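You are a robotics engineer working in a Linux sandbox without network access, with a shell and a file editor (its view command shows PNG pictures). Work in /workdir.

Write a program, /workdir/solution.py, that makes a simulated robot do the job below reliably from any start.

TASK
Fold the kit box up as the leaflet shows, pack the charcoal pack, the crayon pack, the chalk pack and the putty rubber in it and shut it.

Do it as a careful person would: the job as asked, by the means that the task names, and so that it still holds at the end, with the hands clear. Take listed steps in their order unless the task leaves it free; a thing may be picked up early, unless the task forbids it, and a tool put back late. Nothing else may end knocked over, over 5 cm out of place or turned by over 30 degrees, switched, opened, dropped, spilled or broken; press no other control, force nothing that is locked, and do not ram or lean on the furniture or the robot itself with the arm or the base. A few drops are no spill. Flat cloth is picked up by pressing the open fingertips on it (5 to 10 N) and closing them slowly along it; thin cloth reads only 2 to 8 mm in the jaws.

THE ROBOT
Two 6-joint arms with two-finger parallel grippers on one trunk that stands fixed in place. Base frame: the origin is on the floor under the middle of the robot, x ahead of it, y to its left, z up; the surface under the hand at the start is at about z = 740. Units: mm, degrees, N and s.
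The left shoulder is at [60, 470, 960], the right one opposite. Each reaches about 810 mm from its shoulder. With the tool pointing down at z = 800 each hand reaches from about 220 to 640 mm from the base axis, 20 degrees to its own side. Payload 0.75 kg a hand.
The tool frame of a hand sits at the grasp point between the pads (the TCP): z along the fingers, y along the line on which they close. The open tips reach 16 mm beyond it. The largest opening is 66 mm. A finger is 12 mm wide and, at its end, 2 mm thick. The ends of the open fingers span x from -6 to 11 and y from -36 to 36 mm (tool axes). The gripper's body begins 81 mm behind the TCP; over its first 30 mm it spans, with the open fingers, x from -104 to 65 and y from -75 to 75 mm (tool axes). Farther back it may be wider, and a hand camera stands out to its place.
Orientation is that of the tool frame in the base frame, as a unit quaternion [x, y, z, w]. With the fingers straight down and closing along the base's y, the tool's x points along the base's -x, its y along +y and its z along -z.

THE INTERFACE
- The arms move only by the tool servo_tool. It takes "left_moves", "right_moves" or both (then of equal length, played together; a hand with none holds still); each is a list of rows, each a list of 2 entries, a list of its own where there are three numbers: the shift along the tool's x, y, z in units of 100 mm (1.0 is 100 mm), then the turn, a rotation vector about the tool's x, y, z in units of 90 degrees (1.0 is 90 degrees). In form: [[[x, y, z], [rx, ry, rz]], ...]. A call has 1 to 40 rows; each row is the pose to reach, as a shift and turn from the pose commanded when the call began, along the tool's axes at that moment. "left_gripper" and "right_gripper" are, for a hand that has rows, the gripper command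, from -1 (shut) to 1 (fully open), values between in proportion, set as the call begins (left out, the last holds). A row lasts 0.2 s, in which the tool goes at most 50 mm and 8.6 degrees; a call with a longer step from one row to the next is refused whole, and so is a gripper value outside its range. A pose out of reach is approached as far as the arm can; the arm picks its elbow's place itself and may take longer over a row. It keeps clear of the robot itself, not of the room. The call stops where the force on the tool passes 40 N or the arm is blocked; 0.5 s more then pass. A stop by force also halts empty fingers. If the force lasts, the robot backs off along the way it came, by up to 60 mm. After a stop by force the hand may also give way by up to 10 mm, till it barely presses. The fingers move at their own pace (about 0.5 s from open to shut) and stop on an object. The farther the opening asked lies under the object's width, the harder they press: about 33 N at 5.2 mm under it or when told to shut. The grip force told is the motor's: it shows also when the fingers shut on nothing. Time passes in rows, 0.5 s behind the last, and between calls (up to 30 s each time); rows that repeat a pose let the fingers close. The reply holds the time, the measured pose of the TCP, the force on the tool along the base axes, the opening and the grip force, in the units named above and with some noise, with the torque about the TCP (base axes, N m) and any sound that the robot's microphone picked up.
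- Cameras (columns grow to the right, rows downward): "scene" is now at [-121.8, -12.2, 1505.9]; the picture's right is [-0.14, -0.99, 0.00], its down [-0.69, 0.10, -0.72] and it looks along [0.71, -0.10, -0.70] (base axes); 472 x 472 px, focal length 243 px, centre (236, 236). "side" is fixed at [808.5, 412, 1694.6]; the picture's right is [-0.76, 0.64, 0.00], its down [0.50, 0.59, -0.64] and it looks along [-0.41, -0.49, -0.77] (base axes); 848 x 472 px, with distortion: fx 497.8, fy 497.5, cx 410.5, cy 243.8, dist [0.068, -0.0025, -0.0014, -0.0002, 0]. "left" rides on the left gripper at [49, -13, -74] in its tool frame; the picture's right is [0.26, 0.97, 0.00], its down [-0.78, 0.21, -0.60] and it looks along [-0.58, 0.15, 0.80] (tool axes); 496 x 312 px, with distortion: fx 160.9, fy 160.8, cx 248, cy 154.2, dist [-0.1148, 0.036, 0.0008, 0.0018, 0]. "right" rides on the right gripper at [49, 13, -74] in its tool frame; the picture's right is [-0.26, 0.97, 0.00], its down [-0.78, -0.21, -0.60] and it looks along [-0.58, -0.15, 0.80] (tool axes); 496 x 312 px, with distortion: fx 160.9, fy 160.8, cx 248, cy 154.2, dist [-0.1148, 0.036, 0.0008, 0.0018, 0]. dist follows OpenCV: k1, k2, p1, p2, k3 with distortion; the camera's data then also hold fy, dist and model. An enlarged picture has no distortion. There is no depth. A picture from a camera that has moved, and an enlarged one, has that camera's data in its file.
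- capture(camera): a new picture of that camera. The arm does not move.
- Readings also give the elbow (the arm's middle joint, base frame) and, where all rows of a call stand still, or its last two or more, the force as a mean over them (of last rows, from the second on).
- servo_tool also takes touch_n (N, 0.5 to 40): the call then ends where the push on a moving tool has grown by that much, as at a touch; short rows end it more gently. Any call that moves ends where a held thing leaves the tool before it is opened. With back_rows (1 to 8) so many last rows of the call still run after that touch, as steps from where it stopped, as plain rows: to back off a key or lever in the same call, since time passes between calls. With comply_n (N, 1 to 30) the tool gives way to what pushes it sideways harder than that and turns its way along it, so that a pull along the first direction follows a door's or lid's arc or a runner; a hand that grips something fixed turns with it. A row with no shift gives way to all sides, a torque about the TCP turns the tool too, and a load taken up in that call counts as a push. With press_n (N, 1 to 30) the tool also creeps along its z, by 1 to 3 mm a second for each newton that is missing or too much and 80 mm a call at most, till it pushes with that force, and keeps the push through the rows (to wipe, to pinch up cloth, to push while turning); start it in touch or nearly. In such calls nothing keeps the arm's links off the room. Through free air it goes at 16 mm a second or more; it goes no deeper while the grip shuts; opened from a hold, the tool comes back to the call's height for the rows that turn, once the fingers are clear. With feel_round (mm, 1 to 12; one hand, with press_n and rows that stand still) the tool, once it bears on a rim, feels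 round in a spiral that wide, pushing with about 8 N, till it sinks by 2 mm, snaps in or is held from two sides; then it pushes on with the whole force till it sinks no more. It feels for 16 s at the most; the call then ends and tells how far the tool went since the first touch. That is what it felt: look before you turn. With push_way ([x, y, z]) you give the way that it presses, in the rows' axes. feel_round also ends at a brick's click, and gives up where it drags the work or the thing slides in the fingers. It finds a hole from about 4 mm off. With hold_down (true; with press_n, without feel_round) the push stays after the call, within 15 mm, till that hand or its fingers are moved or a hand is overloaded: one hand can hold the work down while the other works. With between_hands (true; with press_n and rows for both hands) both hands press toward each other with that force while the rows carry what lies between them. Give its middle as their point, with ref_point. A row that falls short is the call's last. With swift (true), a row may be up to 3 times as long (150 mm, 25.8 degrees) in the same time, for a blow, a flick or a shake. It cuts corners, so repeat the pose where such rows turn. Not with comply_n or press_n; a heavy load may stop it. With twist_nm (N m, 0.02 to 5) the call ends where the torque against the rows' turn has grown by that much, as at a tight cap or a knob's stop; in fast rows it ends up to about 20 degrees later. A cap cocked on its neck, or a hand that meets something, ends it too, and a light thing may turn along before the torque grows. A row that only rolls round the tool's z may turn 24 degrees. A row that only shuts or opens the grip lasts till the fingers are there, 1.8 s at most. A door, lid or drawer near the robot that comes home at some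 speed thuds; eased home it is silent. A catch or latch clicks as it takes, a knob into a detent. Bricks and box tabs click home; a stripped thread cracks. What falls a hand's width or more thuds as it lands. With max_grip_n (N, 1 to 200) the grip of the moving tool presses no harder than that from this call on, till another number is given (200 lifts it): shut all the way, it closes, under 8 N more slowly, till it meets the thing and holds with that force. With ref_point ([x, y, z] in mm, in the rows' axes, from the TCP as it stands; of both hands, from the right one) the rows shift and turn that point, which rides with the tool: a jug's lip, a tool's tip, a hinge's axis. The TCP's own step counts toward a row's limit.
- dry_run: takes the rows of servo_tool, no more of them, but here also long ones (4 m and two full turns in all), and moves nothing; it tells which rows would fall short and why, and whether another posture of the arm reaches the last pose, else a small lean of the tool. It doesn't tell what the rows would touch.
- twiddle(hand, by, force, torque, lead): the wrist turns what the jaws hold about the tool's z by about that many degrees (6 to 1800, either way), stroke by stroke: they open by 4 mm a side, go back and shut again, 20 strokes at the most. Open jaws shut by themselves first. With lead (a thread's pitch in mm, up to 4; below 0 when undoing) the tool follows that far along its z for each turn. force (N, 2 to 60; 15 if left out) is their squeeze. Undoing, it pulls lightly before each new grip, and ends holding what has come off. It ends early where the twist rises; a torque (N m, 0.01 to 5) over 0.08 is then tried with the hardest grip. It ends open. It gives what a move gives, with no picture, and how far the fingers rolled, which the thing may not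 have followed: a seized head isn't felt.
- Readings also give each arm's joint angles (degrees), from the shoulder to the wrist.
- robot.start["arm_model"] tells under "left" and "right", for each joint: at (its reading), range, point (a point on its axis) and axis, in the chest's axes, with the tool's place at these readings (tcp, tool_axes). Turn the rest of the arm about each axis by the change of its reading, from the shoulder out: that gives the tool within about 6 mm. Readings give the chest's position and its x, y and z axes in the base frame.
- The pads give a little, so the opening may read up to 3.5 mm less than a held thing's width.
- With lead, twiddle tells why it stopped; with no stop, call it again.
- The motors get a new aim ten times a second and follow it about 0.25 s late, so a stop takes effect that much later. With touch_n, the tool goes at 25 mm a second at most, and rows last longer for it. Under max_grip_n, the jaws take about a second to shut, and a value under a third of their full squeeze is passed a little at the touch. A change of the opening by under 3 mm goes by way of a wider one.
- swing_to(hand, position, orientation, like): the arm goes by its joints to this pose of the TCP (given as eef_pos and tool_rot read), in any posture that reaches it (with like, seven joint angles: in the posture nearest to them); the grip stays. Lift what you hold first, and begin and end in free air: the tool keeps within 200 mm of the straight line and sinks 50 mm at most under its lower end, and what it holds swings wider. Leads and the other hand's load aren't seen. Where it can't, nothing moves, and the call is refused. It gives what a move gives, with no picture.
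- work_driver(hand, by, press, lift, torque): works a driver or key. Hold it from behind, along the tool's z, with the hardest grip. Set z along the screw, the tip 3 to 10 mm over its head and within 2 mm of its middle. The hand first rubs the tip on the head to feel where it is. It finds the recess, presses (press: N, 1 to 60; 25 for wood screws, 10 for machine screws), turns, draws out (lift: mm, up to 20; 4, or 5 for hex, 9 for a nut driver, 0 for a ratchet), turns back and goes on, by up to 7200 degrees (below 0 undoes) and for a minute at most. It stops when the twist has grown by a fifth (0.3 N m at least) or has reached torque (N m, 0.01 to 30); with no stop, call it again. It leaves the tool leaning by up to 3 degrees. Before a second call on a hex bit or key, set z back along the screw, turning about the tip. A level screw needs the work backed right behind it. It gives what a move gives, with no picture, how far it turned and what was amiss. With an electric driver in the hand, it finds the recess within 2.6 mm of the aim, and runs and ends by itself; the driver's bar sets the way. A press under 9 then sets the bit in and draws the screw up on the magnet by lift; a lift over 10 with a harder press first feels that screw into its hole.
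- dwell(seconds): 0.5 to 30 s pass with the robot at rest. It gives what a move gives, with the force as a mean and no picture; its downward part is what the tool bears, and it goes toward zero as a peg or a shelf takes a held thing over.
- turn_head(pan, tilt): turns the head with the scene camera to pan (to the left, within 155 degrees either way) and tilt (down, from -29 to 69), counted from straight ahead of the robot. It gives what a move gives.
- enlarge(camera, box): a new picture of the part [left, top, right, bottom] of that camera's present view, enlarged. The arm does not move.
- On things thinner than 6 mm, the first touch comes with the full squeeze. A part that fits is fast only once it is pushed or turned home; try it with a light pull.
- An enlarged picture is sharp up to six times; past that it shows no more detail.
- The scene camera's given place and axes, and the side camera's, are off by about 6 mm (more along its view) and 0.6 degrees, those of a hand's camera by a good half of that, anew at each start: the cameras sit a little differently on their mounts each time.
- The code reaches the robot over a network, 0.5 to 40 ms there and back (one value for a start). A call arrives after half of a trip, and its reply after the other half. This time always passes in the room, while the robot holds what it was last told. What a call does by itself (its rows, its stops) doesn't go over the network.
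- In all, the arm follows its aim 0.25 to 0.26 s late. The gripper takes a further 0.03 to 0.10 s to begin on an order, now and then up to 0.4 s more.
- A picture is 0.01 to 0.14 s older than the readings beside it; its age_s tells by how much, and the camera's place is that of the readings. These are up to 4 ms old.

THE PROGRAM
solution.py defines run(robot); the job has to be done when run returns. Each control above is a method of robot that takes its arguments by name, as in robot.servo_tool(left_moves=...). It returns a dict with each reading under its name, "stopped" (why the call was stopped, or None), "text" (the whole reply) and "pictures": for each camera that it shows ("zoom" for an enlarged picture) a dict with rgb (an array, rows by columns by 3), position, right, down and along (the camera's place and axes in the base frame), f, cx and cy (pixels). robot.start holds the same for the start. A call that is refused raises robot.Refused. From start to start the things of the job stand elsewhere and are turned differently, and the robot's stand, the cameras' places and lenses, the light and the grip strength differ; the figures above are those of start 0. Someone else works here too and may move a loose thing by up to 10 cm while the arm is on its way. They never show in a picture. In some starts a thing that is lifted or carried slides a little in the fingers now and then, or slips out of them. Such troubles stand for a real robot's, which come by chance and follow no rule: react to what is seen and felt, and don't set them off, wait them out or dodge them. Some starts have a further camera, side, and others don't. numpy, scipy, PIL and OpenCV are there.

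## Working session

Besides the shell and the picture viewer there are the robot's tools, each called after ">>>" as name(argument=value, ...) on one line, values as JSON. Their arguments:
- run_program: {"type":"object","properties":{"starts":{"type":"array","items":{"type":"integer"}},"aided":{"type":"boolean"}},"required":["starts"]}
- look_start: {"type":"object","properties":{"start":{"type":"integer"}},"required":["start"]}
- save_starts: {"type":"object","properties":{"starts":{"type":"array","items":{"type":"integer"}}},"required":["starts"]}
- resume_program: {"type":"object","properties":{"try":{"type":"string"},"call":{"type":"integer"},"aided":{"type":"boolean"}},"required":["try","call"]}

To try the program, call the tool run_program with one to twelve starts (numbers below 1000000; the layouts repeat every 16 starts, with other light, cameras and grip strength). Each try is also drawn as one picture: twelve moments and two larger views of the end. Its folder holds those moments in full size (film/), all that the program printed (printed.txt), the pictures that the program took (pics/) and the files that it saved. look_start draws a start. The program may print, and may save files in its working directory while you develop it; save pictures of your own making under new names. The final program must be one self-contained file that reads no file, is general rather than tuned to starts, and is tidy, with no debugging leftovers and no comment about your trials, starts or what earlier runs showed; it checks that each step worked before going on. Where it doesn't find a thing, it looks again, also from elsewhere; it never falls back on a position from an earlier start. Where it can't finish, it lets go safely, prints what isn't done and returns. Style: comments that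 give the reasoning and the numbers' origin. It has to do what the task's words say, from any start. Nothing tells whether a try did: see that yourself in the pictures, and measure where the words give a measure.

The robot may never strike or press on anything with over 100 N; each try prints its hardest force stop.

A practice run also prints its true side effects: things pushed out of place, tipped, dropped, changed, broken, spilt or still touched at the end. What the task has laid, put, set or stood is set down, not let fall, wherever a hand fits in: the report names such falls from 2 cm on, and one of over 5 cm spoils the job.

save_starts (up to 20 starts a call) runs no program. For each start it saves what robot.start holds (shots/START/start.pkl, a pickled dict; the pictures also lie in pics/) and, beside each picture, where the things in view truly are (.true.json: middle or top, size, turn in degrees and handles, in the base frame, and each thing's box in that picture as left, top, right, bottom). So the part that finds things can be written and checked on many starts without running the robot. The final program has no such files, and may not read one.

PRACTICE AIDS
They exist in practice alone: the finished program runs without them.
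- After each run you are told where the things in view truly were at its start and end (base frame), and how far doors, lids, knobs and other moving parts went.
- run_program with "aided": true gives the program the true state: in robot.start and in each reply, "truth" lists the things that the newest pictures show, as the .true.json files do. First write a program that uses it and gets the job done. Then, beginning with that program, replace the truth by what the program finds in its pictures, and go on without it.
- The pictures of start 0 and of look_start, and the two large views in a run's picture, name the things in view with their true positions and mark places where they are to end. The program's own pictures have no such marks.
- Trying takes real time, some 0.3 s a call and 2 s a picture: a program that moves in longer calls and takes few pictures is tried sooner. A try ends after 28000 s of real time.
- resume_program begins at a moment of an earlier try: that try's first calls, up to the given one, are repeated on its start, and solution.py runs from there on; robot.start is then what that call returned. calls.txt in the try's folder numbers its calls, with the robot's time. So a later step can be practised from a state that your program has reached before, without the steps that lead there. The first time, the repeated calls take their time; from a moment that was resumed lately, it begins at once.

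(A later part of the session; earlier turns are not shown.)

```bash
cd /workdir; cat src/d_move.py src/d2_look.py
```

```text
# ---------------------------------------------------------------------------------------------------- moving
OPEN = 66.
# A true pose of the TCP, with the force that the hand is to exert there.
Pose = namedtuple('Pose', 'p R push', defaults=[np.zeros(3)])


def tip_at(point, R, y=0., push=(0., 0., 0.)):
    """The pose that brings a fingertip (see fingertip) to a point."""
    return Pose(point - R @ fingertip(y), R, np.array(push, float))


def shifted(pose, by):
    """The pose moved by a vector, exerting no force."""
    return Pose(pose.p + by, pose.R)


def backed(pose):
    """The pose from which a hand comes down on the work and to which it withdraws: its tips clear the 53 mm walls."""
    return shifted(pose, 70 * UP - 15 * pose.R[:, 2])


def between(a, b, share):
    return Pose(a.p + share * (b.p - a.p), a.R @ turn(share * turn_of(a.R.T @ b.R)), a.push + share * (b.push - a.push))


def in_rows(start, way, shift, rotation):
    """Fills in a way (lists of one pose a hand) so that no row shifts or turns more than this, or adds over 6 N."""
    rows = [start]
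    for station in way:
        pairs = list(zip(rows[-1], station))
        count = int(np.ceil(max(max(1, np.linalg.norm(b.p - a.p) / shift, np.linalg.norm(b.push - a.push) / 6,
                                    np.linalg.norm(turn_of(a.R.T @ b.R)) / rotation) for a, b in pairs)))
        rows += [[between(a, b, (i + 1) / count) for a, b in pairs] for i in range(count)]
    return rows[1:]


class Hand:
    """One arm: what is read of it, where it is meant to be, and the command that brings it there."""

    def __init__(self, name, known):
        self.name, self.side, self.known = name, 1 if name == 'left' else -1, known
        self.opening = OPEN
        self.play = np.zeros(6)          # which side of its friction band each joint was last driven to, -1 to 1

    def note(self, reply):
        self.read = arm_joints(self.side, np.array(reply[self.name + '_eef_pos'], float),
                               Rotation.from_quat(reply[self.name + '_tool_rot']).as_matrix())[0]
        self.width = reply[self.name + '_width']
        self.force = np.array(reply[self.name + '_ft_force'], float)

    @property
    def zero(self):
        return self.known.state[ARM_AT[self.name]:][:6]

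    @property
    def now(self):
        return Pose(*arm_chain(self.side, true_joints(self.side, self.read, self.zero))[:2])

    def restart(self):
        """Takes the arm's command to be where it stands, as at the start or after a stop."""
        self.aim, self.joints, self.play = self.now, self.read, np.zeros(6)
        self.sent = Pose(*arm_chain(self.side, self.read - joint_load(self.side, self.read)[0])[:2])
        self.adrift = True

    def command(self, pose):
        """The command for a true pose, ahead of it by what gravity, friction and the push take off the soft joints."""
        q = arm_joints(self.side, pose.p, pose.R)[0]
        _, _, axes, at = arm_chain(self.side, q)
        sag, friction = joint_load(self.side, q)
        q = q - self.zero - FLEX * sag
        self.play = np.clip(self.play + (q - self.joints) / .15, -1, 1)
        self.aim, self.joints = pose, q
        torque = np.sum(axes * np.cross(pose.p - at, pose.push), 1) / 1000
        return Pose(*arm_chain(self.side, q - sag + self.play * friction + torque / STIFFNESS)[:2])

    def margin(self, pose):
        return arm_joints(self.side, pose.p, pose.R)[1]

    def spheres(self, pose=None, opening=None):
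        pose = pose or self.now
        return hand_spheres(self.side, pose.p, pose.R, self.opening if opening is None else opening)


class Rig:
    """Both arms, and what they must keep clear of."""

    def __init__(self, robot):
        self.robot, self.known = robot, Estimate()
        self.hands = Hand('left', self.known), Hand('right', self.known)
        self.leaflet = None              # a point of its foot, and the way from there into it
        self.box_found = False
        for hand in self.hands:
            hand.note(robot.start)
            hand.restart()

    def call(self, control, **arguments):
        reply = getattr(self.robot, control)(**arguments)
        if 'left_eef_pos' in reply:
            for hand in self.hands:
                hand.note(reply)
        return reply

    def other(self, hand):
        return self.hands[hand is self.hands[0]]

    def move(self, hand, way, opening=None, step=20., **options):
        """Moves a hand along straight lines through the poses, by step mm a row, and returns the last reply."""
        if opening is not None:
            hand.opening = opening
            options[hand.name + '_gripper'] = float(np.clip(2 * opening / OPEN - 1, -1, 1))
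        return self.move_together([hand], [[pose] for pose in way], step, **options)

    def move_together(self, hands, way, step=20., **options):
        """Like move, but each station of the way holds a pose for each of the hands."""
        poses = in_rows([hand.aim for hand in hands], way, step, 7.5)
        for i, hand in enumerate(hands):
            if min(hand.margin(row[i]) for row in poses) < min(-2, hand.margin(hand.aim) - 1):
                raise Trouble('a pose is out of reach')
        commands = in_rows([hand.sent for hand in hands], [[hand.command(pose) for hand, pose in zip(hands, row)]
                                                           for row in poses], 49, 8.5)     # the limits for a row
        for first in range(0, len(commands), 40):
            part = commands[first:first + 40]
            for i, hand in enumerate(hands):
                p, R, _ = hand.sent
                options[hand.name + '_moves'] = [
                    [((row[i].p - p) @ R / 100).tolist(), (turn_of(R.T @ row[i].R) / 90).tolist()] for row in part]
            reply = self.call('servo_tool', **options)
            for hand, pose in zip(hands, part[-1]):
                hand.sent = pose
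            if reply['stopped'] or 'as far as the arm can' in reply['text']:
                for hand in hands:
                    hand.restart()
                raise Trouble(reply['stopped'] or 'a pose was not reached')
        return reply

    def grip(self, hand, opening, force=200):
        return self.move(hand, [hand.aim] * 4, opening, max_grip_n=force)

    def wait(self, seconds):
        return self.call('dwell', seconds=float(seconds))

    def room(self, spheres, box=None, touched=()):
        """Least gap from a hand to the table, the robot's plate, the leaflet and the card that it is not to touch."""
        centres, radii = spheres
        fingers = 2 * len(FINGER)
        # The plate that carries the arms ends at x = 185 and z = 838; a command lies up to 10 mm beside the hand, 30 below it.
        gaps = [np.min(centres[fingers:, 2] - radii[fingers:]) - TABLE,
                np.min(np.maximum(centres[:, 0] - 195, centres[:, 2] - 868) - radii)]
        if self.box_found:
            card = (box or self.known.box).gaps(spheres)
            card[[NAMES.index(name) for name in touched], :fingers] = np.inf
            gaps.append(np.min(card))
        if self.leaflet is not None:
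            # It is 420 mm wide and 300 mm high, and leans back by about a quarter of its height.
            foot, into = self.leaflet
            off = centres - foot
            gaps.append(np.min(np.max([.25 * off[:, 2] - off @ into, off[:, 2] - 300,
                                       np.abs(off @ np.cross(UP, into)) - 220], 0) - radii))
        return min(gaps)

    def clearance(self, hand, pose, opening=None):
        """Least gap from a hand at this pose to anything, the other arm included."""
        spheres = hand.spheres(pose, opening)
        return min(self.room(spheres), gap_between(spheres, self.other(hand).spheres()))

    def route(self, hand, goal, height, opening):
        """Poses to the goal, evenly by the joints, at this height over the table at least, and their clearance."""
        stations = [hand.aim] + [shifted(pose, max(0, TABLE + height - pose.p[2]) * UP) for pose in (hand.aim, goal)]
        joints = [arm_joints(hand.side, pose.p, pose.R)[0] for pose in stations + [goal]]
        for q in joints[1:3]:
            q[2] = max(q[2], 36)         # a raised pose may be out of reach; the elbow stays bent all the same
            q[:] = np.clip(q, *JOINT_RANGE.T)
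        poses = []
        for a, b in zip(joints, joints[1:]):
            fine = [Pose(*arm_chain(hand.side, a + (b - a) * k)[:2]) for k in np.linspace(0, 1, 9)]
            count = int(np.ceil(8 * max(max(np.linalg.norm(d.p - c.p) / 42, np.linalg.norm(turn_of(c.R.T @ d.R)) / 7.4)
                                        for c, d in zip(fine, fine[1:])) - .05))
            poses += [Pose(*arm_chain(hand.side, a + (b - a) * (i + 1) / count)[:2]) for i in range(count)]
        poses[-1:] = [goal]
        return poses, min(min(self.clearance(hand, pose, opening), pose.p[2] - TABLE - 30) for pose in poses[::2])

    def travel(self, hand, goal, opening=None, height=0):
        """Goes through free air to a pose, by the lowest way that is clear."""
        wide = max(hand.opening, opening or 0)
        if gap_between(hand.spheres(goal, wide), self.other(hand).spheres()) < -2:
            raise NoWay('the other hand is in the way')
        need = min(20, *(min(self.clearance(hand, pose, wide), pose.p[2] - TABLE - 30) for pose in (hand.aim, goal))) - 3
        for over in (height, 130, 190, 260, 330):
            poses, clear = self.route(hand, goal, max(over, height), wide)
            if clear >= need:
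                break
        else:
            raise NoWay('no clear way for the %s hand' % hand.name)
        self.move(hand, poses, opening, step=45)
        if hand.adrift and self.clearance(hand, goal) > 40 and goal.p[2] > TABLE + 100:
            self.anchor(hand)

    def anchor(self, hand):
        """Rows are relative to the last command, so an unknown one is replaced here by an absolute one."""
        try:
            self.call('swing_to', hand=hand.name, position=hand.sent.p.tolist(),
                      orientation=Rotation.from_matrix(hand.sent.R).as_quat().tolist(),
                      like=np.insert(hand.read, 2, 0).tolist())
            hand.adrift = False
        except self.robot.Refused:
            pass

    def park(self, hand):
        """Beside the table's middle and high up, where the hand hides nothing from the scene camera."""
        goal = Pose(np.array([280., 520. * hand.side, 1020.]), tool_frame(-UP, np.array([0., 1., 0.])))
        if hand.adrift or np.linalg.norm(hand.aim.p - goal.p) > 20:
            self.travel(hand, goal)


# ---------------------------------------------------------------------------------------------------- looking
class Watcher(Rig):
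    """Keeps the estimate of the box and of the arms' calibration up to date."""

    def __init__(self, robot):
        super().__init__(robot)
        self.dice = np.random.default_rng(0)
        self.last_view = {hand.name: self.view_of(hand.name, robot.start['pictures'][hand.name]) for hand in self.hands}

    def view_of(self, camera, picture):
        spheres = [np.concatenate(part) for part in zip(*(hand.spheres() for hand in self.hands))]
        return View(camera, picture, None if camera == 'scene' else self.hands[camera == 'right'].read, spheres)

    def picture(self, camera):
        self.last_view[camera] = self.view_of(camera, self.call('capture', camera=camera)['pictures'][camera])
        return self.last_view[camera]

    def close_up(self, points):
        """An enlarged scene picture of the part that holds these points."""
        whole = self.last_view['scene']
        pixels = whole.pixels(whole.pose(self.known.state), points)
        half = min(np.ptp(pixels, axis=0).max() / 2 + 6, whole.size.min() / 2)
        middle = np.clip((pixels.min(0) + pixels.max(0)) / 2, half, whole.size - half)
        reply = self.call('enlarge', camera='scene', box=[int(n) for n in np.r_[middle - half, middle + half]])
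        return self.view_of('scene', reply['pictures']['zoom'])

    def viewpoints(self, hand, targets, count):
        """Poses, drawn at random, from which the hand's camera looks at one of the targets."""
        view = self.last_view[hand.name]
        p, R = arm_chain(hand.side, view.joints)[:2]
        eye, axes = (view.told[0] - p) @ R, R.T @ view.told[1]
        poses = []
        for _ in range(40 * count):
            R = turn(np.r_[self.dice.normal(0, 17, 2), 0]) @ about_z(self.dice.uniform(0, 360)) @ about_y(170)
            # The fingers fill the picture's lower middle, so the target is put above them.
            sight = axes @ unit([self.dice.uniform(-.3, .3), -.15, 1]) * self.dice.uniform(190, 290)
            pose = Pose(targets[self.dice.integers(len(targets))] - R @ (eye + sight), R)
            if pose.p[2] > TABLE + 85 and hand.margin(pose) > 6 and self.clearance(hand, pose) > 45:
                poses.append(pose)
                if len(poses) == count:
                    break
        return poses

    def survey(self, hand, targets, count):
        """Takes hand camera pictures from where they tell most about what is not known yet."""
        information, views = np.linalg.inv(self.known.cov), []
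        options = []
        for pose in self.viewpoints(hand, targets, 14 + 4 * count):
            joints = arm_joints(hand.side, pose.p, pose.R)[0]
            view = self.last_view[hand.name].moved(joints - hand.zero, [np.concatenate(part) for part in zip(
                hand.spheres(pose), self.other(hand).spheres())])
            options.append((pose, joints, self.known.promise(view)))
        while options and len(views) < count:
            worth = [np.linalg.slogdet(information + gain)[1] - np.abs(joints - hand.joints).max() / 150
                     for _, joints, gain in options]
            pose, _, gain = options.pop(int(np.argmax(worth)))
            information = information + gain
            self.travel(hand, pose, height=85)
            views.append(self.picture(hand.name))
        return views

    def update(self, views, reaches):
        """Corrects the estimate by the views, if most of the outline against the table is where the fit puts it."""
        state, cov, outlines = self.known.fit(views, reaches)
        wanted, fitting = (sum(len(pair[i]) for pair in outlines) for i in (0, 1))
        if fitting < max(30, .35 * wanted):
            return False
        self.known.state, self.known.cov = state, cov
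        return True

    def overview(self):
        """Finds the box anywhere on the table, with the arms out of the way."""
        for hand in self.hands:
            self.park(hand)
        for tilt in (55, 45, 65):
            self.call('turn_head', pan=0, tilt=tilt)
            view = self.picture('scene')
            pose, box = view.pose(self.known.state), self.known.box
            yaws = box.yaw + np.arange(-48, 49, 3) if self.box_found else np.arange(-180, 180, 3)
            cover, place = find_box(view, pose, box, yaws)
            if cover > .6:
                self.known.place_box(*place)
                self.box_found = True
                self.leaflet = self.leaflet or find_leaflet(view, pose)
                return view
        raise Trouble('the box is not to be seen')

    def calibrate(self):
        """The flat blank is a known pattern: views of it give the joints' zeros and the cameras' places."""
        self.overview()
        box = self.known.box
        views = [self.close_up(box.edges()[0])]
        for hand in self.hands:
            views += self.survey(hand, [box.at(u, v) for u in (-70, 70) for v in (-120, 0, 150, 300)], 6)
            self.park(hand)
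        if not self.update(views, (40, 30, 20, 12, 8, 5, 3)):
            raise Trouble('the pictures do not fit the blank')
```

```bash
cd /workdir; cat src/e_job.py; cat tools/dev.py; cat tools/x1.py
```

```text
# ---------------------------------------------------------------------------------------------------- folding
CARD_TOP = 2 * HALF
HOLD = 18.                                           # N with which one hand holds the card down for the other
SLACK = 54.                                          # opening of a hand that folds with one finger
SPRING = 6.                                          # N mm per degree that a long crease is bent beyond its set
# A way for one hand to do something: poses to be checked, each with the box as it will be then, and their maker.
Plan = namedtuple('Plan', 'hand stations opening cost make', defaults=[None])


def held_for(angle):
    """A crease that is held for 8 s springs back to 0.63 of the angle, less 5 degrees."""
    return (angle + 5) / .63


def rest_after(held):
    return .63 * held - 5


def leaning(hand, point, leans, swings=(0,), headings=(0, 90, 180, 270)):
    """Orientations that lean toward the hand's shoulder or swing from there, each with a small cost."""
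    for lean, swing, heading in product(leans, swings, headings):
        if lean or not swing:
            away = about_z(swing) @ unit((point - shoulder(hand.side)) * [1, 1, 0])
            yield tool_frame(away * sind(lean) - UP * cosd(lean), np.cross(UP, away)) @ about_z(heading), lean / 15


def shut_tip(point, R, push=(0., 0., 0.)):
    """The pose that brings the lowest corner of the shut fingers' end (11 by 4 mm) down on a point."""
    return tip_at(point + (5.5 * abs(R[2, 0]) + 2 * abs(R[2, 1])) * UP, R, 0, push)


class Folder(Watcher):

    def ranked(self, plans, touched):
        """The plans within reach as (worth, plan, spheres), those with most room to joint limits and things first."""
        found = []
        for plan in plans:
            margin = min(plan.hand.margin(pose) for pose, _ in plan.stations)
            if margin > 0:
                spheres = [plan.hand.spheres(pose, plan.opening) for pose, _ in plan.stations]
                room = min(self.room(each, box, touched) for each, (_, box) in zip(spheres, plan.stations))
                if room > -4:
                    found.append((min(margin, 10) + min(room, 15) - plan.cost, plan, spheres))
        return sorted(found, key=lambda entry: -entry[0])

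    def best(self, plans, touched=()):
        for _, plan, _ in self.ranked(plans, touched):
            return plan
        raise Trouble('no hand can get there')

    def best_pair(self, strokes, touched, holds, pressed):
        """The stroke for one hand and the hold for the other that have most room, also to each other."""
        strokes, holds, best = self.ranked(strokes, touched), self.ranked(holds, pressed), (-np.inf,)
        for (worth, stroke, spheres), (more, hold, fixed) in product(strokes, holds):
            if hold.hand is not stroke.hand and worth + more + 20 > best[0]:
                gap = min(gap_between(each, fixed[0]) for each in spheres)
                if gap > 2 and worth + more + min(gap, 20) > best[0]:
                    best = worth + more + min(gap, 20), stroke, hold
        if len(best) == 1:
            raise Trouble('the two hands cannot get there together')
        return best[1:]

    def holds(self, panel, spots, boxes):
        """Ways to press a shut hand on a panel at one of the spots (u, v, cost), while the box passes these states."""
        for hand, (u, v, cost) in product(self.hands, spots):
            point = boxes[0].on(panel, u, v, HALF)
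            for R, more in leaning(hand, point, (0, 20, 35, 45), (0, 35, -35)):
                yield Plan(hand, [(shut_tip(point, R), box) for box in boxes], 0, cost + more)

    def bring(self, goals):
        """Takes hands to their goals (hand, pose, opening) in the order that is free, or else parks one first."""
        waiting = list(goals)
        for attempt in range(6):
            for goal in waiting:
                try:
                    self.travel(*goal)
                except NoWay:
                    continue
                waiting = [other for other in waiting if other is not goal]
                break
            else:
                in_the_way = self.other(waiting[attempt % len(waiting)][0])
                self.park(in_the_way)
                waiting = [goal for goal in goals if goal[0] is in_the_way or any(goal is other for other in waiting)]
            if not waiting:
                return
        raise NoWay("the hands are in each other's way")

    def held_move(self, hand, hold, way, opening=None, step=10., **options):
        """Moves a hand while the other presses on the card and takes up most of the sideways push."""
        if opening is not None:
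            hand.opening = opening
            options[hand.name + '_gripper'] = float(np.clip(2 * opening / OPEN - 1, -1, 1))
        return self.move_together([hand, self.other(hand)], [
            [pose, hold._replace(push=-HOLD * UP - .6 * pose.push * [1, 1, 0])] for pose in way], step, **options)

    def take_places(self, stroke, hold, first):
        """Brings the holding hand down on the card and the other to the first pose of its stroke."""
        spot = hold.stations[0][0]
        self.bring([(hold.hand, backed(spot), 0), (stroke.hand, backed(first), stroke.opening)])
        self.move_together([stroke.hand, hold.hand], [[shifted(first, 8 * UP), shifted(spot, 8 * UP)], [first, spot]], 18)
        self.held_move(stroke.hand, spot, [first])
        return spot

    def let_go(self):
        self.move_together(self.hands, [[shifted(hand.aim, 0) for hand in self.hands],
                                        [backed(hand.aim) for hand in self.hands]], 25)

    def drag(self, x, y, yaw):
        """Slides the box to a place under one shut hand at each end; fingers hold better on card than card on table."""
        box = self.known.box
        goal = Box(x, y, box.yaw + wrap(yaw - box.yaw), box.angles)
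        stages = [Box(*(box.origin + (goal.origin - box.origin) * k)[:2], box.yaw + (goal.yaw - box.yaw) * k, box.angles)
                  for k in np.linspace(0, 1, 4)]
        ways = []
        for hand in self.hands:
            at_front = hand.side * box.way(0, -1)[1] > 0
            plans = [Plan(hand, [(shut_tip(b.at(u, v, CARD_TOP), about_z(b.yaw - stages[1].yaw) @ R), b) for b in stages],
                          0, cost + abs(u) / 25 + (v in (-60, 200)))
                     for u, v in product((-50, 0, 50), (-130, -60) if at_front else (200, 300))
                     for R, cost in leaning(hand, stages[1].at(u, v), (0, 15, 30))]
            ways.append([pose for pose, _ in self.best(plans, NAMES).stations])
        self.bring([(hand, backed(way[0]), 0) for hand, way in zip(self.hands, ways)])
        way = list(zip(*ways))
        self.move_together(self.hands, [[shifted(pose, 8 * UP) for pose in way[0]], way[0]], step=15)
        pulls = [unit(b.p - a.p + 1e-6) * min(1, np.linalg.norm(b.p - a.p) / 10) for a, b in zip(way[0], way[-1])]
        self.move_together(self.hands, [[pose._replace(push=-15 * UP) for pose in way[0]]] + [
            [pose._replace(push=6 * pull - 15 * UP) for pose, pull in zip(row, pulls)] for row in way], step=14)
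        self.let_go()
        self.known.place_box(*goal.origin[:2], goal.yaw, 15)

    def raise_panel(self, name, width, spots, hold_spots, wanted):
        """Bends a panel up from the table and on over, so that it springs back to the wanted angle.

        The pad of one finger of an open hand pushes the free edge.  A flat panel offers only its cut edge, so that is
        first lifted by friction; it then stays high enough for the fingertip to get under it.
        """
        box, parent = self.known.box, PANELS[name][0]
        hinge, out, _ = box.crease(name)
        start, held = box.angles[name], held_for(wanted)

        def maker(spot, flip, lean, tilt):
            R = tool_frame(-out * sind(tilt) - UP * cosd(tilt), flip * (out * cosd(tilt) - UP * sind(tilt))) @ about_y(lean)
            face = out * sind(tilt + 4) + UP * cosd(tilt + 4)            # the pad leans out by 4 degrees

            def pose(angle, depth, along=0., across=0., opening=SLACK):
                """The fingertip reaches depth mm past the edge, and pushes along the panel and across it."""
                e, n = out * cosd(angle) + UP * sind(angle), UP * cosd(angle) - out * sind(angle)
                tip = hinge + spot * np.cross(UP, out) + width * e - HALF * n - depth * (face if angle < 86 - tilt else e)
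                tip[2] = max(tip[2], TABLE)
                return tip_at(tip + 5.5 * abs(sind(lean)) * (face if angle < 90 else -n), R, flip * opening / 2,
                              across * n - along * e)
            return pose

        stages = [(angle, box.but({name: angle})) for angle in (start, 60, 105, held)]
        stroke, hold = self.best_pair(
            [Plan(hand, [(shifted(make(start, 13), 12 * out), box)] + [(make(angle, 13), b) for angle, b in stages[1:]], SLACK, abs(lean) / 10 + cost + (14 - tilt) / 5, make)
             for hand, (spot, cost), flip, lean, tilt in product(self.hands, spots, (1, -1), (0, 20, -20, 35, -35), (7, 14))
             for make in [maker(spot, flip, lean, tilt)]], [n for n in NAMES if hangs_on(n, name)] + [parent],
            self.holds(parent, hold_spots, [b for _, b in stages]), [parent])
        hand, pose = stroke.hand, stroke.make
        spot = self.take_places(stroke, hold, shifted(pose(start, 13), 8 * out + 2 * UP))
        print(name, hand.name, hand.aim.R[:, 2] @ box.axes)
        if start < 3:
            self.lift_edge(hand, spot, pose, out, width, name)
            start = 10
            self.held_move(hand, spot, [shifted(pose(25, 0), 7 * out), shifted(pose(start, 13), 9 * out)], SLACK, max_grip_n=200)
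            self.trace(hand, 'under', name, True)
        arc = np.linspace(start, held, int((held - start) / 8) + 2)
        force = 14.
        self.held_move(hand, spot, [pose(angle, 13, 6 * (angle < 55), min(2 + (angle - start) / 7, force)) for angle in arc], step=8)
        for _ in range(4):
            self.trace(hand, 'swept %.1f' % force, name, True)
            miss = (pose(held, 13).p - hand.now.p) @ (UP * cosd(held) - out * sind(held))
            force = np.clip(force + miss, 0, 22)
            self.held_move(hand, spot, [pose(held, 13, 0, force)] * 7)
        self.trace(hand, 'held %.0f' % held, name, True)
        self.held_move(hand, spot, [pose(angle, 13) for angle in np.linspace(held, wanted - 15, 7)], step=14)
        self.let_go()
        self.known.set_crease(name, wanted, 12)
        self.known.place_box(*self.known.state[BOX_AT:CREASE_AT], 5)
        return hand

    def lift_edge(self, hand, spot, pose, out, width, name):
        """Lifts a flat panel's cut edge by the friction of a pad that is pushed against it.

        The friction in the arm's joints is as large as that push, so the gripper makes it: the finger is driven open
        against a force limit, which a single finger feels twice over, and the opening tells that it still bears.
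        """
        edge, working, loose = pose(0, 0, opening=SLACK - 14), SLACK, SLACK - 14
        self.held_move(hand, spot, [shifted(edge, 5 * out + 3 * UP)] * 3, loose, max_grip_n=7)
        self.held_move(hand, spot, [Pose(edge.p + 3 * out, edge.R, -2 * UP)], step=4)
        push, angle, lift = 14., 0, -2.
        for _ in range(14):
            self.held_move(hand, spot, [pose(angle, 0, push, lift, working)], step=2)
            tip = hand.now.p + hand.now.R @ (edge.R.T @ (pose(0, 0, opening=0).p - pose(0, 0, opening=hand.width).p))
            height = tip[2] - pose(0, 0, opening=0).p[2]
            self.trace(hand, 'lift %d push %.1f up %.1f height %.1f' % (angle, push, lift, height), name, True)
            push = np.clip(push + .3 * (working - hand.width), 6, 24)
            if angle and hand.width < loose + 2:
                break
            if height > width * sind(28):
                break
            if hand.width > loose + 4:
                lift = np.clip(max(lift, 2) + .6 * (width * sind(angle) - height), 0, 14)
                angle += 6
        self.wait(1.5)
# ---- development only
import pickle, time, os
np.set_printoptions(precision=1, suppress=True, linewidth=200)
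TRUE_NAMES = {'side+': 'right side', 'side-': 'left side', 'front ear+': 'right front ear', 'front ear-': 'left front ear',
              'back ear+': 'right back ear', 'back ear-': 'left back ear', 'front': 'front wall', 'top': 'wall top',
              'inner': 'inner wall', 'back': 'back wall', 'lid': 'lid', 'wing+': 'right lid wing', 'wing-': 'left lid wing', 'flap': 'lid flap'}
BASE = Job if 'Job' in globals() else Folder


class Dev(BASE):
    def __init__(s, robot, resume=None):
        s.n = 0; s.truth = {}; s.t = 0; s.marks = {}; s.log = []
        if resume:
            run, mark = resume
            import glob
            d = pickle.load(open(glob.glob(f'/workdir/runs/{run}_*/marks.pkl')[0] if '_' not in run else f'/workdir/runs/{run}/marks.pkl', 'rb'))
            s.marks = {k: v for k, v in d.items() if k <= mark}; st = pickle.loads(d[mark])
            s.robot = robot; s.known = Estimate(); s.known.__dict__.update(st.pop('known'))
            s.hands = Hand('left', s.known), Hand('right', s.known)
            for h, v in zip(s.hands, st.pop('hands')):
                h.__dict__.update(v); h.aim = Pose(*h.aim); h.sent = Pose(*h.sent)
            s.last_view = {}
            for k, v in st.pop('last_view').items():
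                s.last_view[k] = View.__new__(View); s.last_view[k].__dict__.update(v)
            s.__dict__.update(st); s.n = mark
        else:
            super().__init__(robot); s.take(robot.start)
        s.t0 = time.time()

    def mark(s, text=''):
        st = {k: v for k, v in s.__dict__.items() if k not in ('robot', 'marks', 'log', 't0')}
        st['known'] = dict(s.known.__dict__, built=(None, None))
        st['hands'] = [{k: tuple(v) if k in ('aim', 'sent') else v for k, v in h.__dict__.items() if k != 'known'} for h in s.hands]
        st['last_view'] = {k: {a: b for a, b in v.__dict__.items() if a not in ('rgb', 'warmth', 'green', 'light')} for k, v in s.last_view.items()}
        s.marks[s.n] = pickle.dumps(st); pickle.dump(s.marks, open('marks.pkl', 'wb')); pickle.dump(s.log, open('log.pkl', 'wb'))
        print(f'== MARK {s.n} t={s.t:.0f} real={time.time()-s.t0:.0f} {text}')

    def take(s, r):
        s.t = r.get('t', s.t); s.grasp = {k: r.get(k + '_grasp_force') for k in ('left', 'right')}
        for t in r.get('truth') or []: s.truth[t['name']] = dict(t, n=s.n)
        extra = [l for l in r['text'].split('\n') if not l.startswith(('t:', 'left_', 'right_', 'chest', 'head', 'stops so')) and 'joints allow' not in l and l.strip()]
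        if extra and s.n and not r.get('pictures') and not r.get('stopped'): print('TEXT', s.n, extra)
        if 'left_eef_pos' in r and s.n:
            for h in s.hands: s.log.append((s.n, h.side, h.read, tuple(getattr(s, 'sending', {}).get(h.name, h.sent)), h.force, r[h.name + '_moment'], h.aim.push))
        if r.get('stopped'): print('STOP', s.n, r['stopped'])

    def call(s, control, **kw):
        s.n += 1; s.sending = {}
        for h in s.hands:
            if control == 'servo_tool' and h.name + '_moves' in kw:
                t, w = kw[h.name + '_moves'][-1]; s.sending[h.name] = (h.sent.p + h.sent.R @ t * 100, h.sent.R @ turn(np.array(w) * 90))
        try: r = super().call(control, **kw)
        except s.robot.Refused as e:
            print('REFUSED', s.n, control, str(e)[:150]); raise
        s.take(r); return r

    def view_of(s, camera, picture):
        v = super().view_of(camera, picture); v.n = s.n; v.source = picture; return v

    def update(s, views, reaches):
        rec = dict(n=s.n, state=s.known.state.copy(), cov=s.known.cov.copy(), reaches=reaches, truth=dict(s.truth),
                   views=[(v.camera, v.source, v.joints, v.spheres) for v in views])
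        ok = super().update(views, reaches)
        rec['after'] = s.known.state.copy(); pickle.dump(rec, open(f'look{s.n:04d}.pkl', 'wb'))
        s.compare('update %s' % ok, views[0].n); return ok

    def true_angle(s, name):
        t = s.truth.get('kit box ' + TRUE_NAMES[name]); return t and (t['now'], t['n'])

    def compare(s, text, since=0):
        b = s.known.box; t = s.truth.get('kit box'); out = f'[{s.n}] {text} box {b.origin[:2]} {b.yaw:.1f}'
        if t: out += f" true {t['centre'][:2]} {t['yaw']} tilt {t['tilt']}"
        for k in CREASES:
            a = s.true_angle(k); a = a[0] if a and a[1] >= since else None
            if abs(b.angles[k]) > 1.5 and a is not None or (a is not None and abs(a) > 1.5): out += f' | {k} {b.angles[k]:.0f}/{a:.0f}'
        print(out)

    def peek(s, point, half=90, cam='side'):
        if cam == 'side' and not hasattr(s, 'side'):
            s.side = None
        c = s.side if cam == 'side' and s.side else None
        if c is None: return s.close_up(np.array([point - half, point + half]))
        d = point - c['position']; z = d @ c['along']; u = c['cx'] + c['f'] * (d @ c['right']) / z; v = c['cy'] + c['f'] * (d @ c['down']) / z
        k = c['f'] * half / z; H, W = c['shape']
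        s.call('enlarge', camera='side', box=[int(max(0, u - k * W / H)), int(max(0, v - k)), int(min(W, u + k * W / H)), int(min(H, v + k))])

    def trace(s, hand, text, name=None, picture=False):
        b = s.known.box; now = hand.now; extra = ''
        if picture or PEEK:
            s.peek(now.p)
            for k in ([name] if isinstance(name, str) else name or []):
                a = s.true_angle(k); extra += f' {k}={a[0]:.0f}' if a and a[1] == s.n else f' {k}=?'
            t = s.truth.get('kit box')
            if t and t['n'] == s.n: extra += f" box {t['centre']} {t['yaw']} {t['tilt']}"
        print(f'[{s.n}] {hand.name[0]} {text}: err', (now.p - hand.aim.p) @ b.axes, 'F', hand.force @ b.axes, f'w {hand.width} g {s.grasp.get(hand.name)}' + extra)

    def sync_truth(s, *names):
        for k in names:
            a = s.true_angle(k)
            if a: s.known.set_crease(k, a[0], 3)

PEEK = False
def begin(robot, resume=None):
    d = Dev(robot, resume)
    c = robot.start.get('pictures', {}).get('side')
    if c and not resume: d.side = dict({k: np.array(v) for k, v in c.items() if k != 'rgb'}, shape=c['rgb'].shape[:2])
    return d


def quiet(f):
    """keeps the reply short: the print-out goes to a file"""
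    def run(robot):
        import sys, traceback
        out = sys.stdout; sys.stdout = open('trace.txt', 'w', buffering=1)
        try: f(robot)
        except BaseException:
            tb = traceback.format_exc(); print(tb); sys.stdout = out; print(tb[-500:])
        sys.stdout = out
    return run
def check(d, name):
    at = d.known.box.crease(name)[0] + 20 * UP
    d.peek(at); d.sync_truth(name)
    views = [d.picture(k.name) for k in d.hands]
    assert d.update(views, (12, 8, 5, 3)); d.mark(name)

def shift(d, *place):
    d.drag(*place); d.overview(); d.update([d.close_up(d.known.box.edges()[0])] + d.survey(d.hands[1], [d.known.box.at(0, 100)], 2), (20, 12, 8, 5, 3)); d.mark('moved')

@quiet
def run(robot):
    d = begin(robot, ('030', 64)) if robot.start['t'] else begin(robot)
    if not d.n: d.calibrate(); d.drag(400, 150, 180)
    S = [(s, abs(s) / 15) for s in (0, -30, 30, -60, 60)]
    def side(name, k): d.raise_panel(name, 53, S, [(k * u, v, abs(v) / 15 + abs(u) / 30) for u in (10, -30) for v in (0, 30, -30, 60, -60)], 90); check(d, name)
    def wing(name, k): d.raise_panel(name, 45, S[:3], [(k * u, v, abs(v - 266) / 15 + abs(u) / 30) for u in (10, -30) for v in (266, 230, 200, 290)], 94); check(d, name)
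    side('side-', -1); wing('wing-', -1); shift(d, 440, 140, 180); side('side+', 1)
    d.raise_panel('flap', 45, S[:3], [(u, v, abs(u) / 15 + (290 - v) / 30) for u in (0, 30, -30) for v in (280, 240, 200)], 98); check(d, 'flap')
    wing('wing+', 1)
```

```bash
cd /workdir; cat src/c_see.py src/c2_find.py
```

```text
# ---------------------------------------------------------------------------------------------------- seeing
# One vector holds all that is estimated from pictures.  For each arm: six joint zeros, then shift and turn of its
# camera on the gripper.  Then shift and turn of the scene camera, x, y and yaw of the box, and its crease angles.
ARM_AT = {'left': 0, 'right': 12}
SCENE_AT, BOX_AT, CREASE_AT = 24, 30, 33
# Spreads to begin with, from the errors that the interface names; the wrist's zeros are the least sure.
SPREAD = np.r_[[1.2, 1.2, 1.2, 3, 2, 3, 4, 4, 4, .2, .2, .2] * 2, [5] * 3, [.5] * 3, 10, 10, 3, [.3] * len(CREASES)]
FLEX = np.array([0, 0, .4, 0, 0, 0])                 # what the links bend, as a share of the joints' sag
CARD_OVER_TABLE = .39                                # the card's warmth less the blue table's, in any light


def true_joints(side, q, zero):
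    return q + zero + FLEX * joint_load(side, q)[0]


def sample(image, uv):
    grid = np.float32(np.clip(uv, -9, 9999).reshape(len(uv), -1, 2))
    return cv2.remap(image, grid[..., 0], grid[..., 1], cv2.INTER_LINEAR).reshape(uv.shape[:-1] + image.shape[2:])


class View:
    """A picture, freed of distortion, with its camera as the robot tells it."""

    def __init__(self, camera, picture, joints, spheres):
        self.camera, self.joints, self.spheres = camera, joints, spheres
        self.rgb, self.f = picture['rgb'], picture['f']
        self.centre = np.array([picture['cx'], picture['cy']]) - .5
        if 'dist' in picture:
            lens = np.array([[self.f, 0, self.centre[0]], [0, picture['fy'], self.centre[1]], [0, 0, 1]])
            border = np.array([60, 30])              # straightening a wide lens spreads the picture
            self.centre = self.centre + border
            plain = np.array([[self.f, 0, self.centre[0]], [0, self.f, self.centre[1]], [0, 0, 1]])
            size = tuple(int(n) for n in np.array(self.rgb.shape[1::-1]) + 2 * border)
            maps = cv2.initUndistortRectifyMap(lens, np.array(picture['dist'], float), None, plain, size, cv2.CV_32FC1)
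            self.rgb = cv2.remap(self.rgb, *maps, cv2.INTER_LINEAR)
        self.size = np.array(self.rgb.shape[1::-1])
        left, _, right = np.linalg.svd(np.column_stack([picture['right'], picture['down'], picture['along']]))
        self.told = np.array(picture['position'], float), left @ right
        smooth = cv2.GaussianBlur(np.float32(self.rgb), (0, 0), .6)
        red, green, blue = cv2.split(smooth)
        self.warmth = (red - blue) / (red + blue + 16)
        self.green = (2 * green - red - blue) / (2 * green + red + blue + 32)
        self.light = np.log(smooth.mean(2) + 8)
        # The colour cast differs between cameras, so the card's warmth is taken from the table's middle in the picture.
        spots = np.array(list(product(range(230, 570, 8), range(-400, 400, 8), [TABLE])))
        warm = sample(self.warmth, self.pixels(self.told, spots))
        self.card = np.percentile(warm[warm > .13], 60) if np.sum(warm > .13) > 30 else .27

    def pose(self, state):
        """The camera's true place and axes according to a state."""
        eye, axes = self.told
        if self.camera == 'scene':
            return eye + state[SCENE_AT:SCENE_AT + 3], turn(state[SCENE_AT + 3:SCENE_AT + 6]) @ axes
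        arm, side = state[ARM_AT[self.camera]:][:12], 1 if self.camera == 'left' else -1
        p0, R0 = arm_chain(side, self.joints)[:2]
        p, R = arm_chain(side, true_joints(side, self.joints, arm[:6]))[:2]
        return p + R @ ((eye - p0) @ R0 + arm[6:9]), R @ turn(arm[9:]) @ R0.T @ axes

    def moved(self, joints, spheres):
        """This hand camera's view as it would be from other joint readings, for planning (the picture is the old one)."""
        side, view = 1 if self.camera == 'left' else -1, copy(self)
        (p0, R0), (p, R) = arm_chain(side, self.joints)[:2], arm_chain(side, joints)[:2]
        view.joints, view.spheres = joints, spheres
        view.told = p + R @ R0.T @ (self.told[0] - p0), R @ R0.T @ self.told[1]
        return view

    def unknowns(self):
        return range(SCENE_AT, BOX_AT) if self.camera == 'scene' else range(ARM_AT[self.camera], ARM_AT[self.camera] + 12)

    def pixels(self, pose, points):
        seen = (points - pose[0]) @ pose[1]
        return self.centre + self.f * seen[..., :2] / np.maximum(seen[..., 2:], 1e-3)

    def rays(self, pose, pixels):
        """Rays through pixels, scaled to a depth of 1 mm."""
        return np.c_[(pixels - self.centre) / self.f, np.ones(len(pixels))] @ pose[1].T

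    def hidden(self, pose, points):
        """Which points the arms may hide."""
        centres, radii = self.spheres[0] - pose[0], self.spheres[1]
        apart = np.linalg.norm(centres, axis=1)
        sight = points - pose[0]
        far = np.linalg.norm(sight, axis=1)[:, None]
        along = sight @ centres.T / far
        return np.any((apart > 1.3 * radii) & (along > 0) & (along < far) & (apart ** 2 - along ** 2 < radii ** 2), 1)


def box_of(state):
    return Box(*state[BOX_AT:CREASE_AT], dict(zip(CREASES, state[CREASE_AT:])))


class Outline:
    """The box's edge points that a view should show, each with the line of pixels across it."""

    def __init__(self, view, pose, box):
        points, outward, normal = box.edges()
        depth = (points - pose[0]) @ pose[1][:, 2]
        middle = view.pixels(pose, points)
        along = view.pixels(pose, points + np.cross(normal, outward)) - middle
        across = np.c_[along[:, 1], -along[:, 0]] / np.maximum(np.linalg.norm(along, axis=1), 1e-6)[:, None]
        across *= np.sign(np.sum(across * (view.pixels(pose, points + outward) - middle), 1) + 1e-9)[:, None]
        # Of the card's two faces, the one that lies farther out in the picture makes the outline.
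        thick = np.sum(across * (view.pixels(pose, points + HALF * normal) - middle), 1)
        face = np.where(thick > 0, HALF, -HALF)
        pixel = middle + np.abs(thick)[:, None] * across
        keep = np.nonzero((depth > 25) & np.all((pixel > 3) & (pixel < view.size - 4), 1)
                          & ~view.hidden(pose, points))[0]
        step = np.clip(5 * view.f / depth[keep], 3, 8)[:, None] * across[keep]
        own, near, far = (box.first_hit(pose[0], view.rays(pose, p)) - depth[keep]
                          for p in (middle[keep] - .3 * step, pixel[keep] + .4 * step, pixel[keep] + step))
        free = (own > -12) & (np.minimum(near, far) > 12) & (np.isinf(near) == np.isinf(far))
        self.index = i = keep[free]
        self.on_table = np.isinf(far[free])
        self.face, self.pixel, self.across, self.found = face[i], pixel[i], across[i], pixel[i]
        self.cut = np.where(np.sum(outward[i] * (pose[0] - points[i]), 1) > 0, 2 * np.abs(thick[i]), 0)

    def evidence(self, view, offsets):
        """How much the picture looks like the edge at each of these half-pixel offsets across it."""
        steps = np.arange(offsets[0] - 4, offsets[-1] + 4.1, .5)
        line = self.pixel[:, None] + steps[None, :, None] * self.across[:, None]
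        warmth, light = sample(view.warmth, line), sample(view.light, line)
        k = np.arange(len(offsets)) + 8

        def mean(profile, first, last):
            total = np.c_[np.zeros(len(profile)), np.cumsum(profile, 1)]
            return (total[:, k + last + 1] - total[:, k + first]) / (last - first + 1)

        # Card inside and blue table outside; the robot is neither, but grey.
        inside, outside = mean(warmth, -8, -3) - view.card, mean(warmth, 3, 8) - view.card
        fits = (inside > -.14) & (outside < -.8 * CARD_OVER_TABLE) & (mean(light, 3, 8) > np.log(24))
        against_table = np.where(fits, (mean(warmth, -3, -1) - mean(warmth, 1, 3)) / CARD_OVER_TABLE, 0)
        return np.where(self.on_table[:, None], against_table, 0)

    def match(self, view, reach):
        """Looks for each edge point within reach pixels, and keeps those that are found."""
        self.wanted = self.index
        if not len(self.index):
            return
        offsets = np.arange(-reach, reach + .1, .5)
        score = self.evidence(view, offsets)
        best = np.argmax(score * (1 - .4 * (offsets / reach) ** 2), 1)
        rows, j = np.arange(len(best)), np.clip(best, 1, len(offsets) - 2)
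        a, b, c = score[rows, j - 1], score[rows, j], score[rows, j + 1]
        shift = offsets[j] + .5 * np.clip(.5 * (a - c) / np.minimum(a - 2 * b + c, -1e-6), -1, 1)
        good = (j == best) & (b > .12)
        self.found = self.pixel + shift[:, None] * self.across
        self.keep(good)

    def keep(self, which):
        self.index, self.face, self.across, self.found = (
            values[which] for values in (self.index, self.face, self.across, self.found))


def equations(view, outline, state, scale):
    """Normal equations for the state from one view, and the misses in pixels.  Misses beyond scale count little."""
    pose, box = view.pose(state), box_of(state)
    points, _, normal = box.edges()
    points = points[outline.index] + outline.face[:, None] * normal[outline.index]
    miss = np.sum(outline.across * (view.pixels(pose, points) - outline.found), 1)
    seen = (points - pose[0]) @ pose[1]
    # Change of the miss per mm that the point moves.
    slope = (np.c_[outline.across, -np.sum(outline.across * seen[:, :2], 1) / seen[:, 2]]
             * (view.f / seen[:, 2:])) @ pose[1].T
    by_camera = -np.c_[slope, np.radians(np.cross(points - pose[0], slope))]
    J = np.zeros((len(miss), len(state)))
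    for i in view.unknowns():
        moved = view.pose(state + .01 * (np.arange(len(state)) == i))
        J[:, i] = by_camera @ np.r_[moved[0] - pose[0], turn_of(moved[1] @ pose[1].T)] / .01
    J[:, BOX_AT:CREASE_AT] = np.c_[slope[:, :2], np.radians(np.cross(points - box.origin, slope)[:, 2])]
    for i, name in enumerate(CREASES):
        point, out, up = box.crease(name)
        J[:, CREASE_AT + i] = (np.radians(np.cross(points - point, slope) @ np.cross(out, up))
                               * MOVED_BY[EDGE_PANEL[outline.index], i])
    weight = 1 / (1 + (miss / scale) ** 2) ** 2 / (1.5 * scale) ** 2
    # Each picture has a small pose error of its own (play in the joints), which no number of edge points averages out.
    own = np.array([.3] * 3 + [.02] * 3 if view.camera == 'scene' else [.7] * 3 + [.15] * 3)
    shared = J.T @ (weight[:, None] * by_camera)
    takes = shared @ np.linalg.inv(by_camera.T @ (weight[:, None] * by_camera) + np.diag(own ** -2))
    return (J.T @ (weight[:, None] * J) - takes @ shared.T,
            J.T @ (weight * miss) - takes @ (by_camera.T @ (weight * miss)), miss)


class Estimate:
    """The state with its covariance; each look at the box corrects both (an iterated Kalman update)."""

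    def __init__(self):
        self.state, self.cov = np.zeros(len(SPREAD)), np.diag(SPREAD ** 2)
        self.built = None, None

    @property
    def box(self):
        if not np.array_equal(self.built[0], self.state):
            self.built = self.state.copy(), box_of(self.state)
        return self.built[1]

    def suppose(self, index, value, spread):
        """Forgets what was known of one unknown."""
        self.cov[index], self.cov[:, index] = 0, 0
        self.state[index], self.cov[index, index] = value, spread ** 2

    def place_box(self, x, y, yaw, spread=10.):
        for i, (value, s) in enumerate(((x, spread), (y, spread), (yaw, spread / 3))):
            self.suppose(BOX_AT + i, value, s)

    def set_crease(self, name, angle, spread=10.):
        self.suppose(CREASE_AT + CREASES.index(name), angle, spread)

    def promise(self, view):
        """The information that a view is expected to give.  Edges before card show less well than before the table."""
        outline = Outline(view, view.pose(self.state), self.box)
        outline.keep(outline.on_table | (outline.index % 4 == 0))
        return equations(view, outline, self.state, 1.5)[0]

    def fit(self, views, reaches):
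        """State and covariance that fit the views, and for each view the edge points wanted and those that fit."""
        state, known = self.state.copy(), np.linalg.inv(self.cov)
        for reach in reaches:
            outlines = [Outline(view, view.pose(state), box_of(state)) for view in views]
            for view, outline in zip(views, outlines):
                outline.match(view, reach)
            for scale in (max(reach / 2.5, 1), max(reach / 5, .8)):
                parts = [equations(view, outline, state, scale) for view, outline in zip(views, outlines)]
                information = known + sum(part[0] for part in parts)
                state -= np.linalg.solve(information, known @ (state - self.state) + sum(part[1] for part in parts))
        return state, np.linalg.inv(information), [
            (outline.wanted, outline.index[np.abs(part[2]) < 1.8]) for outline, part in zip(outlines, parts)]


# ---------------------------------------------------------------------------------------------------- finding
CELL = 4.                                            # mm per cell of the table's map
MAP_X, MAP_Y = np.arange(60, 900, CELL), np.arange(-800, 800, CELL)


def table_map(view, pose):
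    """Warmth (less the card's), greenness and lightness of the picture, laid on the table's plane."""
    spots = np.dstack([*np.meshgrid(MAP_X, MAP_Y, indexing='ij'), np.full((len(MAP_X), len(MAP_Y)), TABLE)])
    pixels = view.pixels(pose, spots)
    return sample(view.warmth, pixels) - view.card, sample(view.green, pixels), sample(view.light, pixels)


def find_box(view, pose, box, yaws):
    """Position and yaw at which the box's shadow, as cast from the camera, best covers the card in the picture."""
    warmth, green, light = table_map(view, pose)
    table = warmth < -.8 * CARD_OVER_TABLE
    card = (np.abs(warmth) < .1) & (np.abs(green - .01) < .06) & (light > np.median(light[table]) - .5)
    half = int(430 / CELL)
    votes = cv2.copyMakeBorder(np.float32(card) - np.float32(table), *[half] * 4, cv2.BORDER_CONSTANT)
    best = -np.inf, None
    for yaw in yaws:
        shape, trial = np.zeros((2 * half + 1,) * 2, np.uint8), Box(*box.origin[:2], yaw, box.angles)
        for name, (_, _, _, outline) in PANELS.items():
            rays = np.array([trial.on(name, *corner) for corner in outline]) - pose[0]
            corners = (pose[0] + rays * (TABLE - pose[0][2]) / rays[:, 2:] - trial.origin)[:, 1::-1] / CELL + half
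            cv2.fillPoly(shape, [np.int32(np.round(corners * 16))], 1, shift=4)
        # Card counts inside the shape, table in a band round it.
        score = cv2.matchTemplate(votes, np.float32(2. * shape - cv2.dilate(shape, np.ones((15, 15)))), cv2.TM_CCORR)
        i, j = np.unravel_index(np.argmax(score), score.shape)
        best = max(best, (score[i, j] / shape.sum(), (MAP_X[i], MAP_Y[j], yaw)), key=lambda found: found[0])
    return best


def find_leaflet(view, pose):
    """Middle of the leaflet's foot and the way into it: the near border of the pale patch behind the work."""
    warmth, green, light = table_map(view, pose)
    table = warmth < -.8 * CARD_OVER_TABLE
    pale = (warmth > -.27) & (warmth < -.08) & (np.abs(green) < .05) & (light > np.median(light[table]))
    pale &= (MAP_X > 480)[:, None] & (np.abs(MAP_Y) < 480)
    pale = cv2.morphologyEx(np.uint8(pale), cv2.MORPH_OPEN, np.ones((4, 4)))
    pale = cv2.morphologyEx(pale, cv2.MORPH_CLOSE, np.ones((9, 9)))
    near = np.where(pale.any(0), MAP_X[pale.argmax(0)], np.inf)
    columns = np.nonzero(near < 780)[0]
    best = np.zeros(0, int)
    for a, b in product(columns[::4], repeat=2):
        if 80 < MAP_Y[b] - MAP_Y[a] < 420 and abs(near[b] - near[a]) < .5 * (MAP_Y[b] - MAP_Y[a]):
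            off = near[columns] - near[a] - (near[b] - near[a]) * (columns - a) / (b - a)
            if np.sum(np.abs(off) < 7) > len(best) and np.mean(off < -15) < .1:
                best = columns[np.abs(off) < 7]
    if len(best) < 150 / CELL:
        return None
    slope, x = np.polyfit(MAP_Y[best], near[best], 1)
    y = np.mean(np.percentile(MAP_Y[best], [3, 97]))
    return np.array([x + slope * y, y, TABLE]), unit([1, -slope, 0])
```

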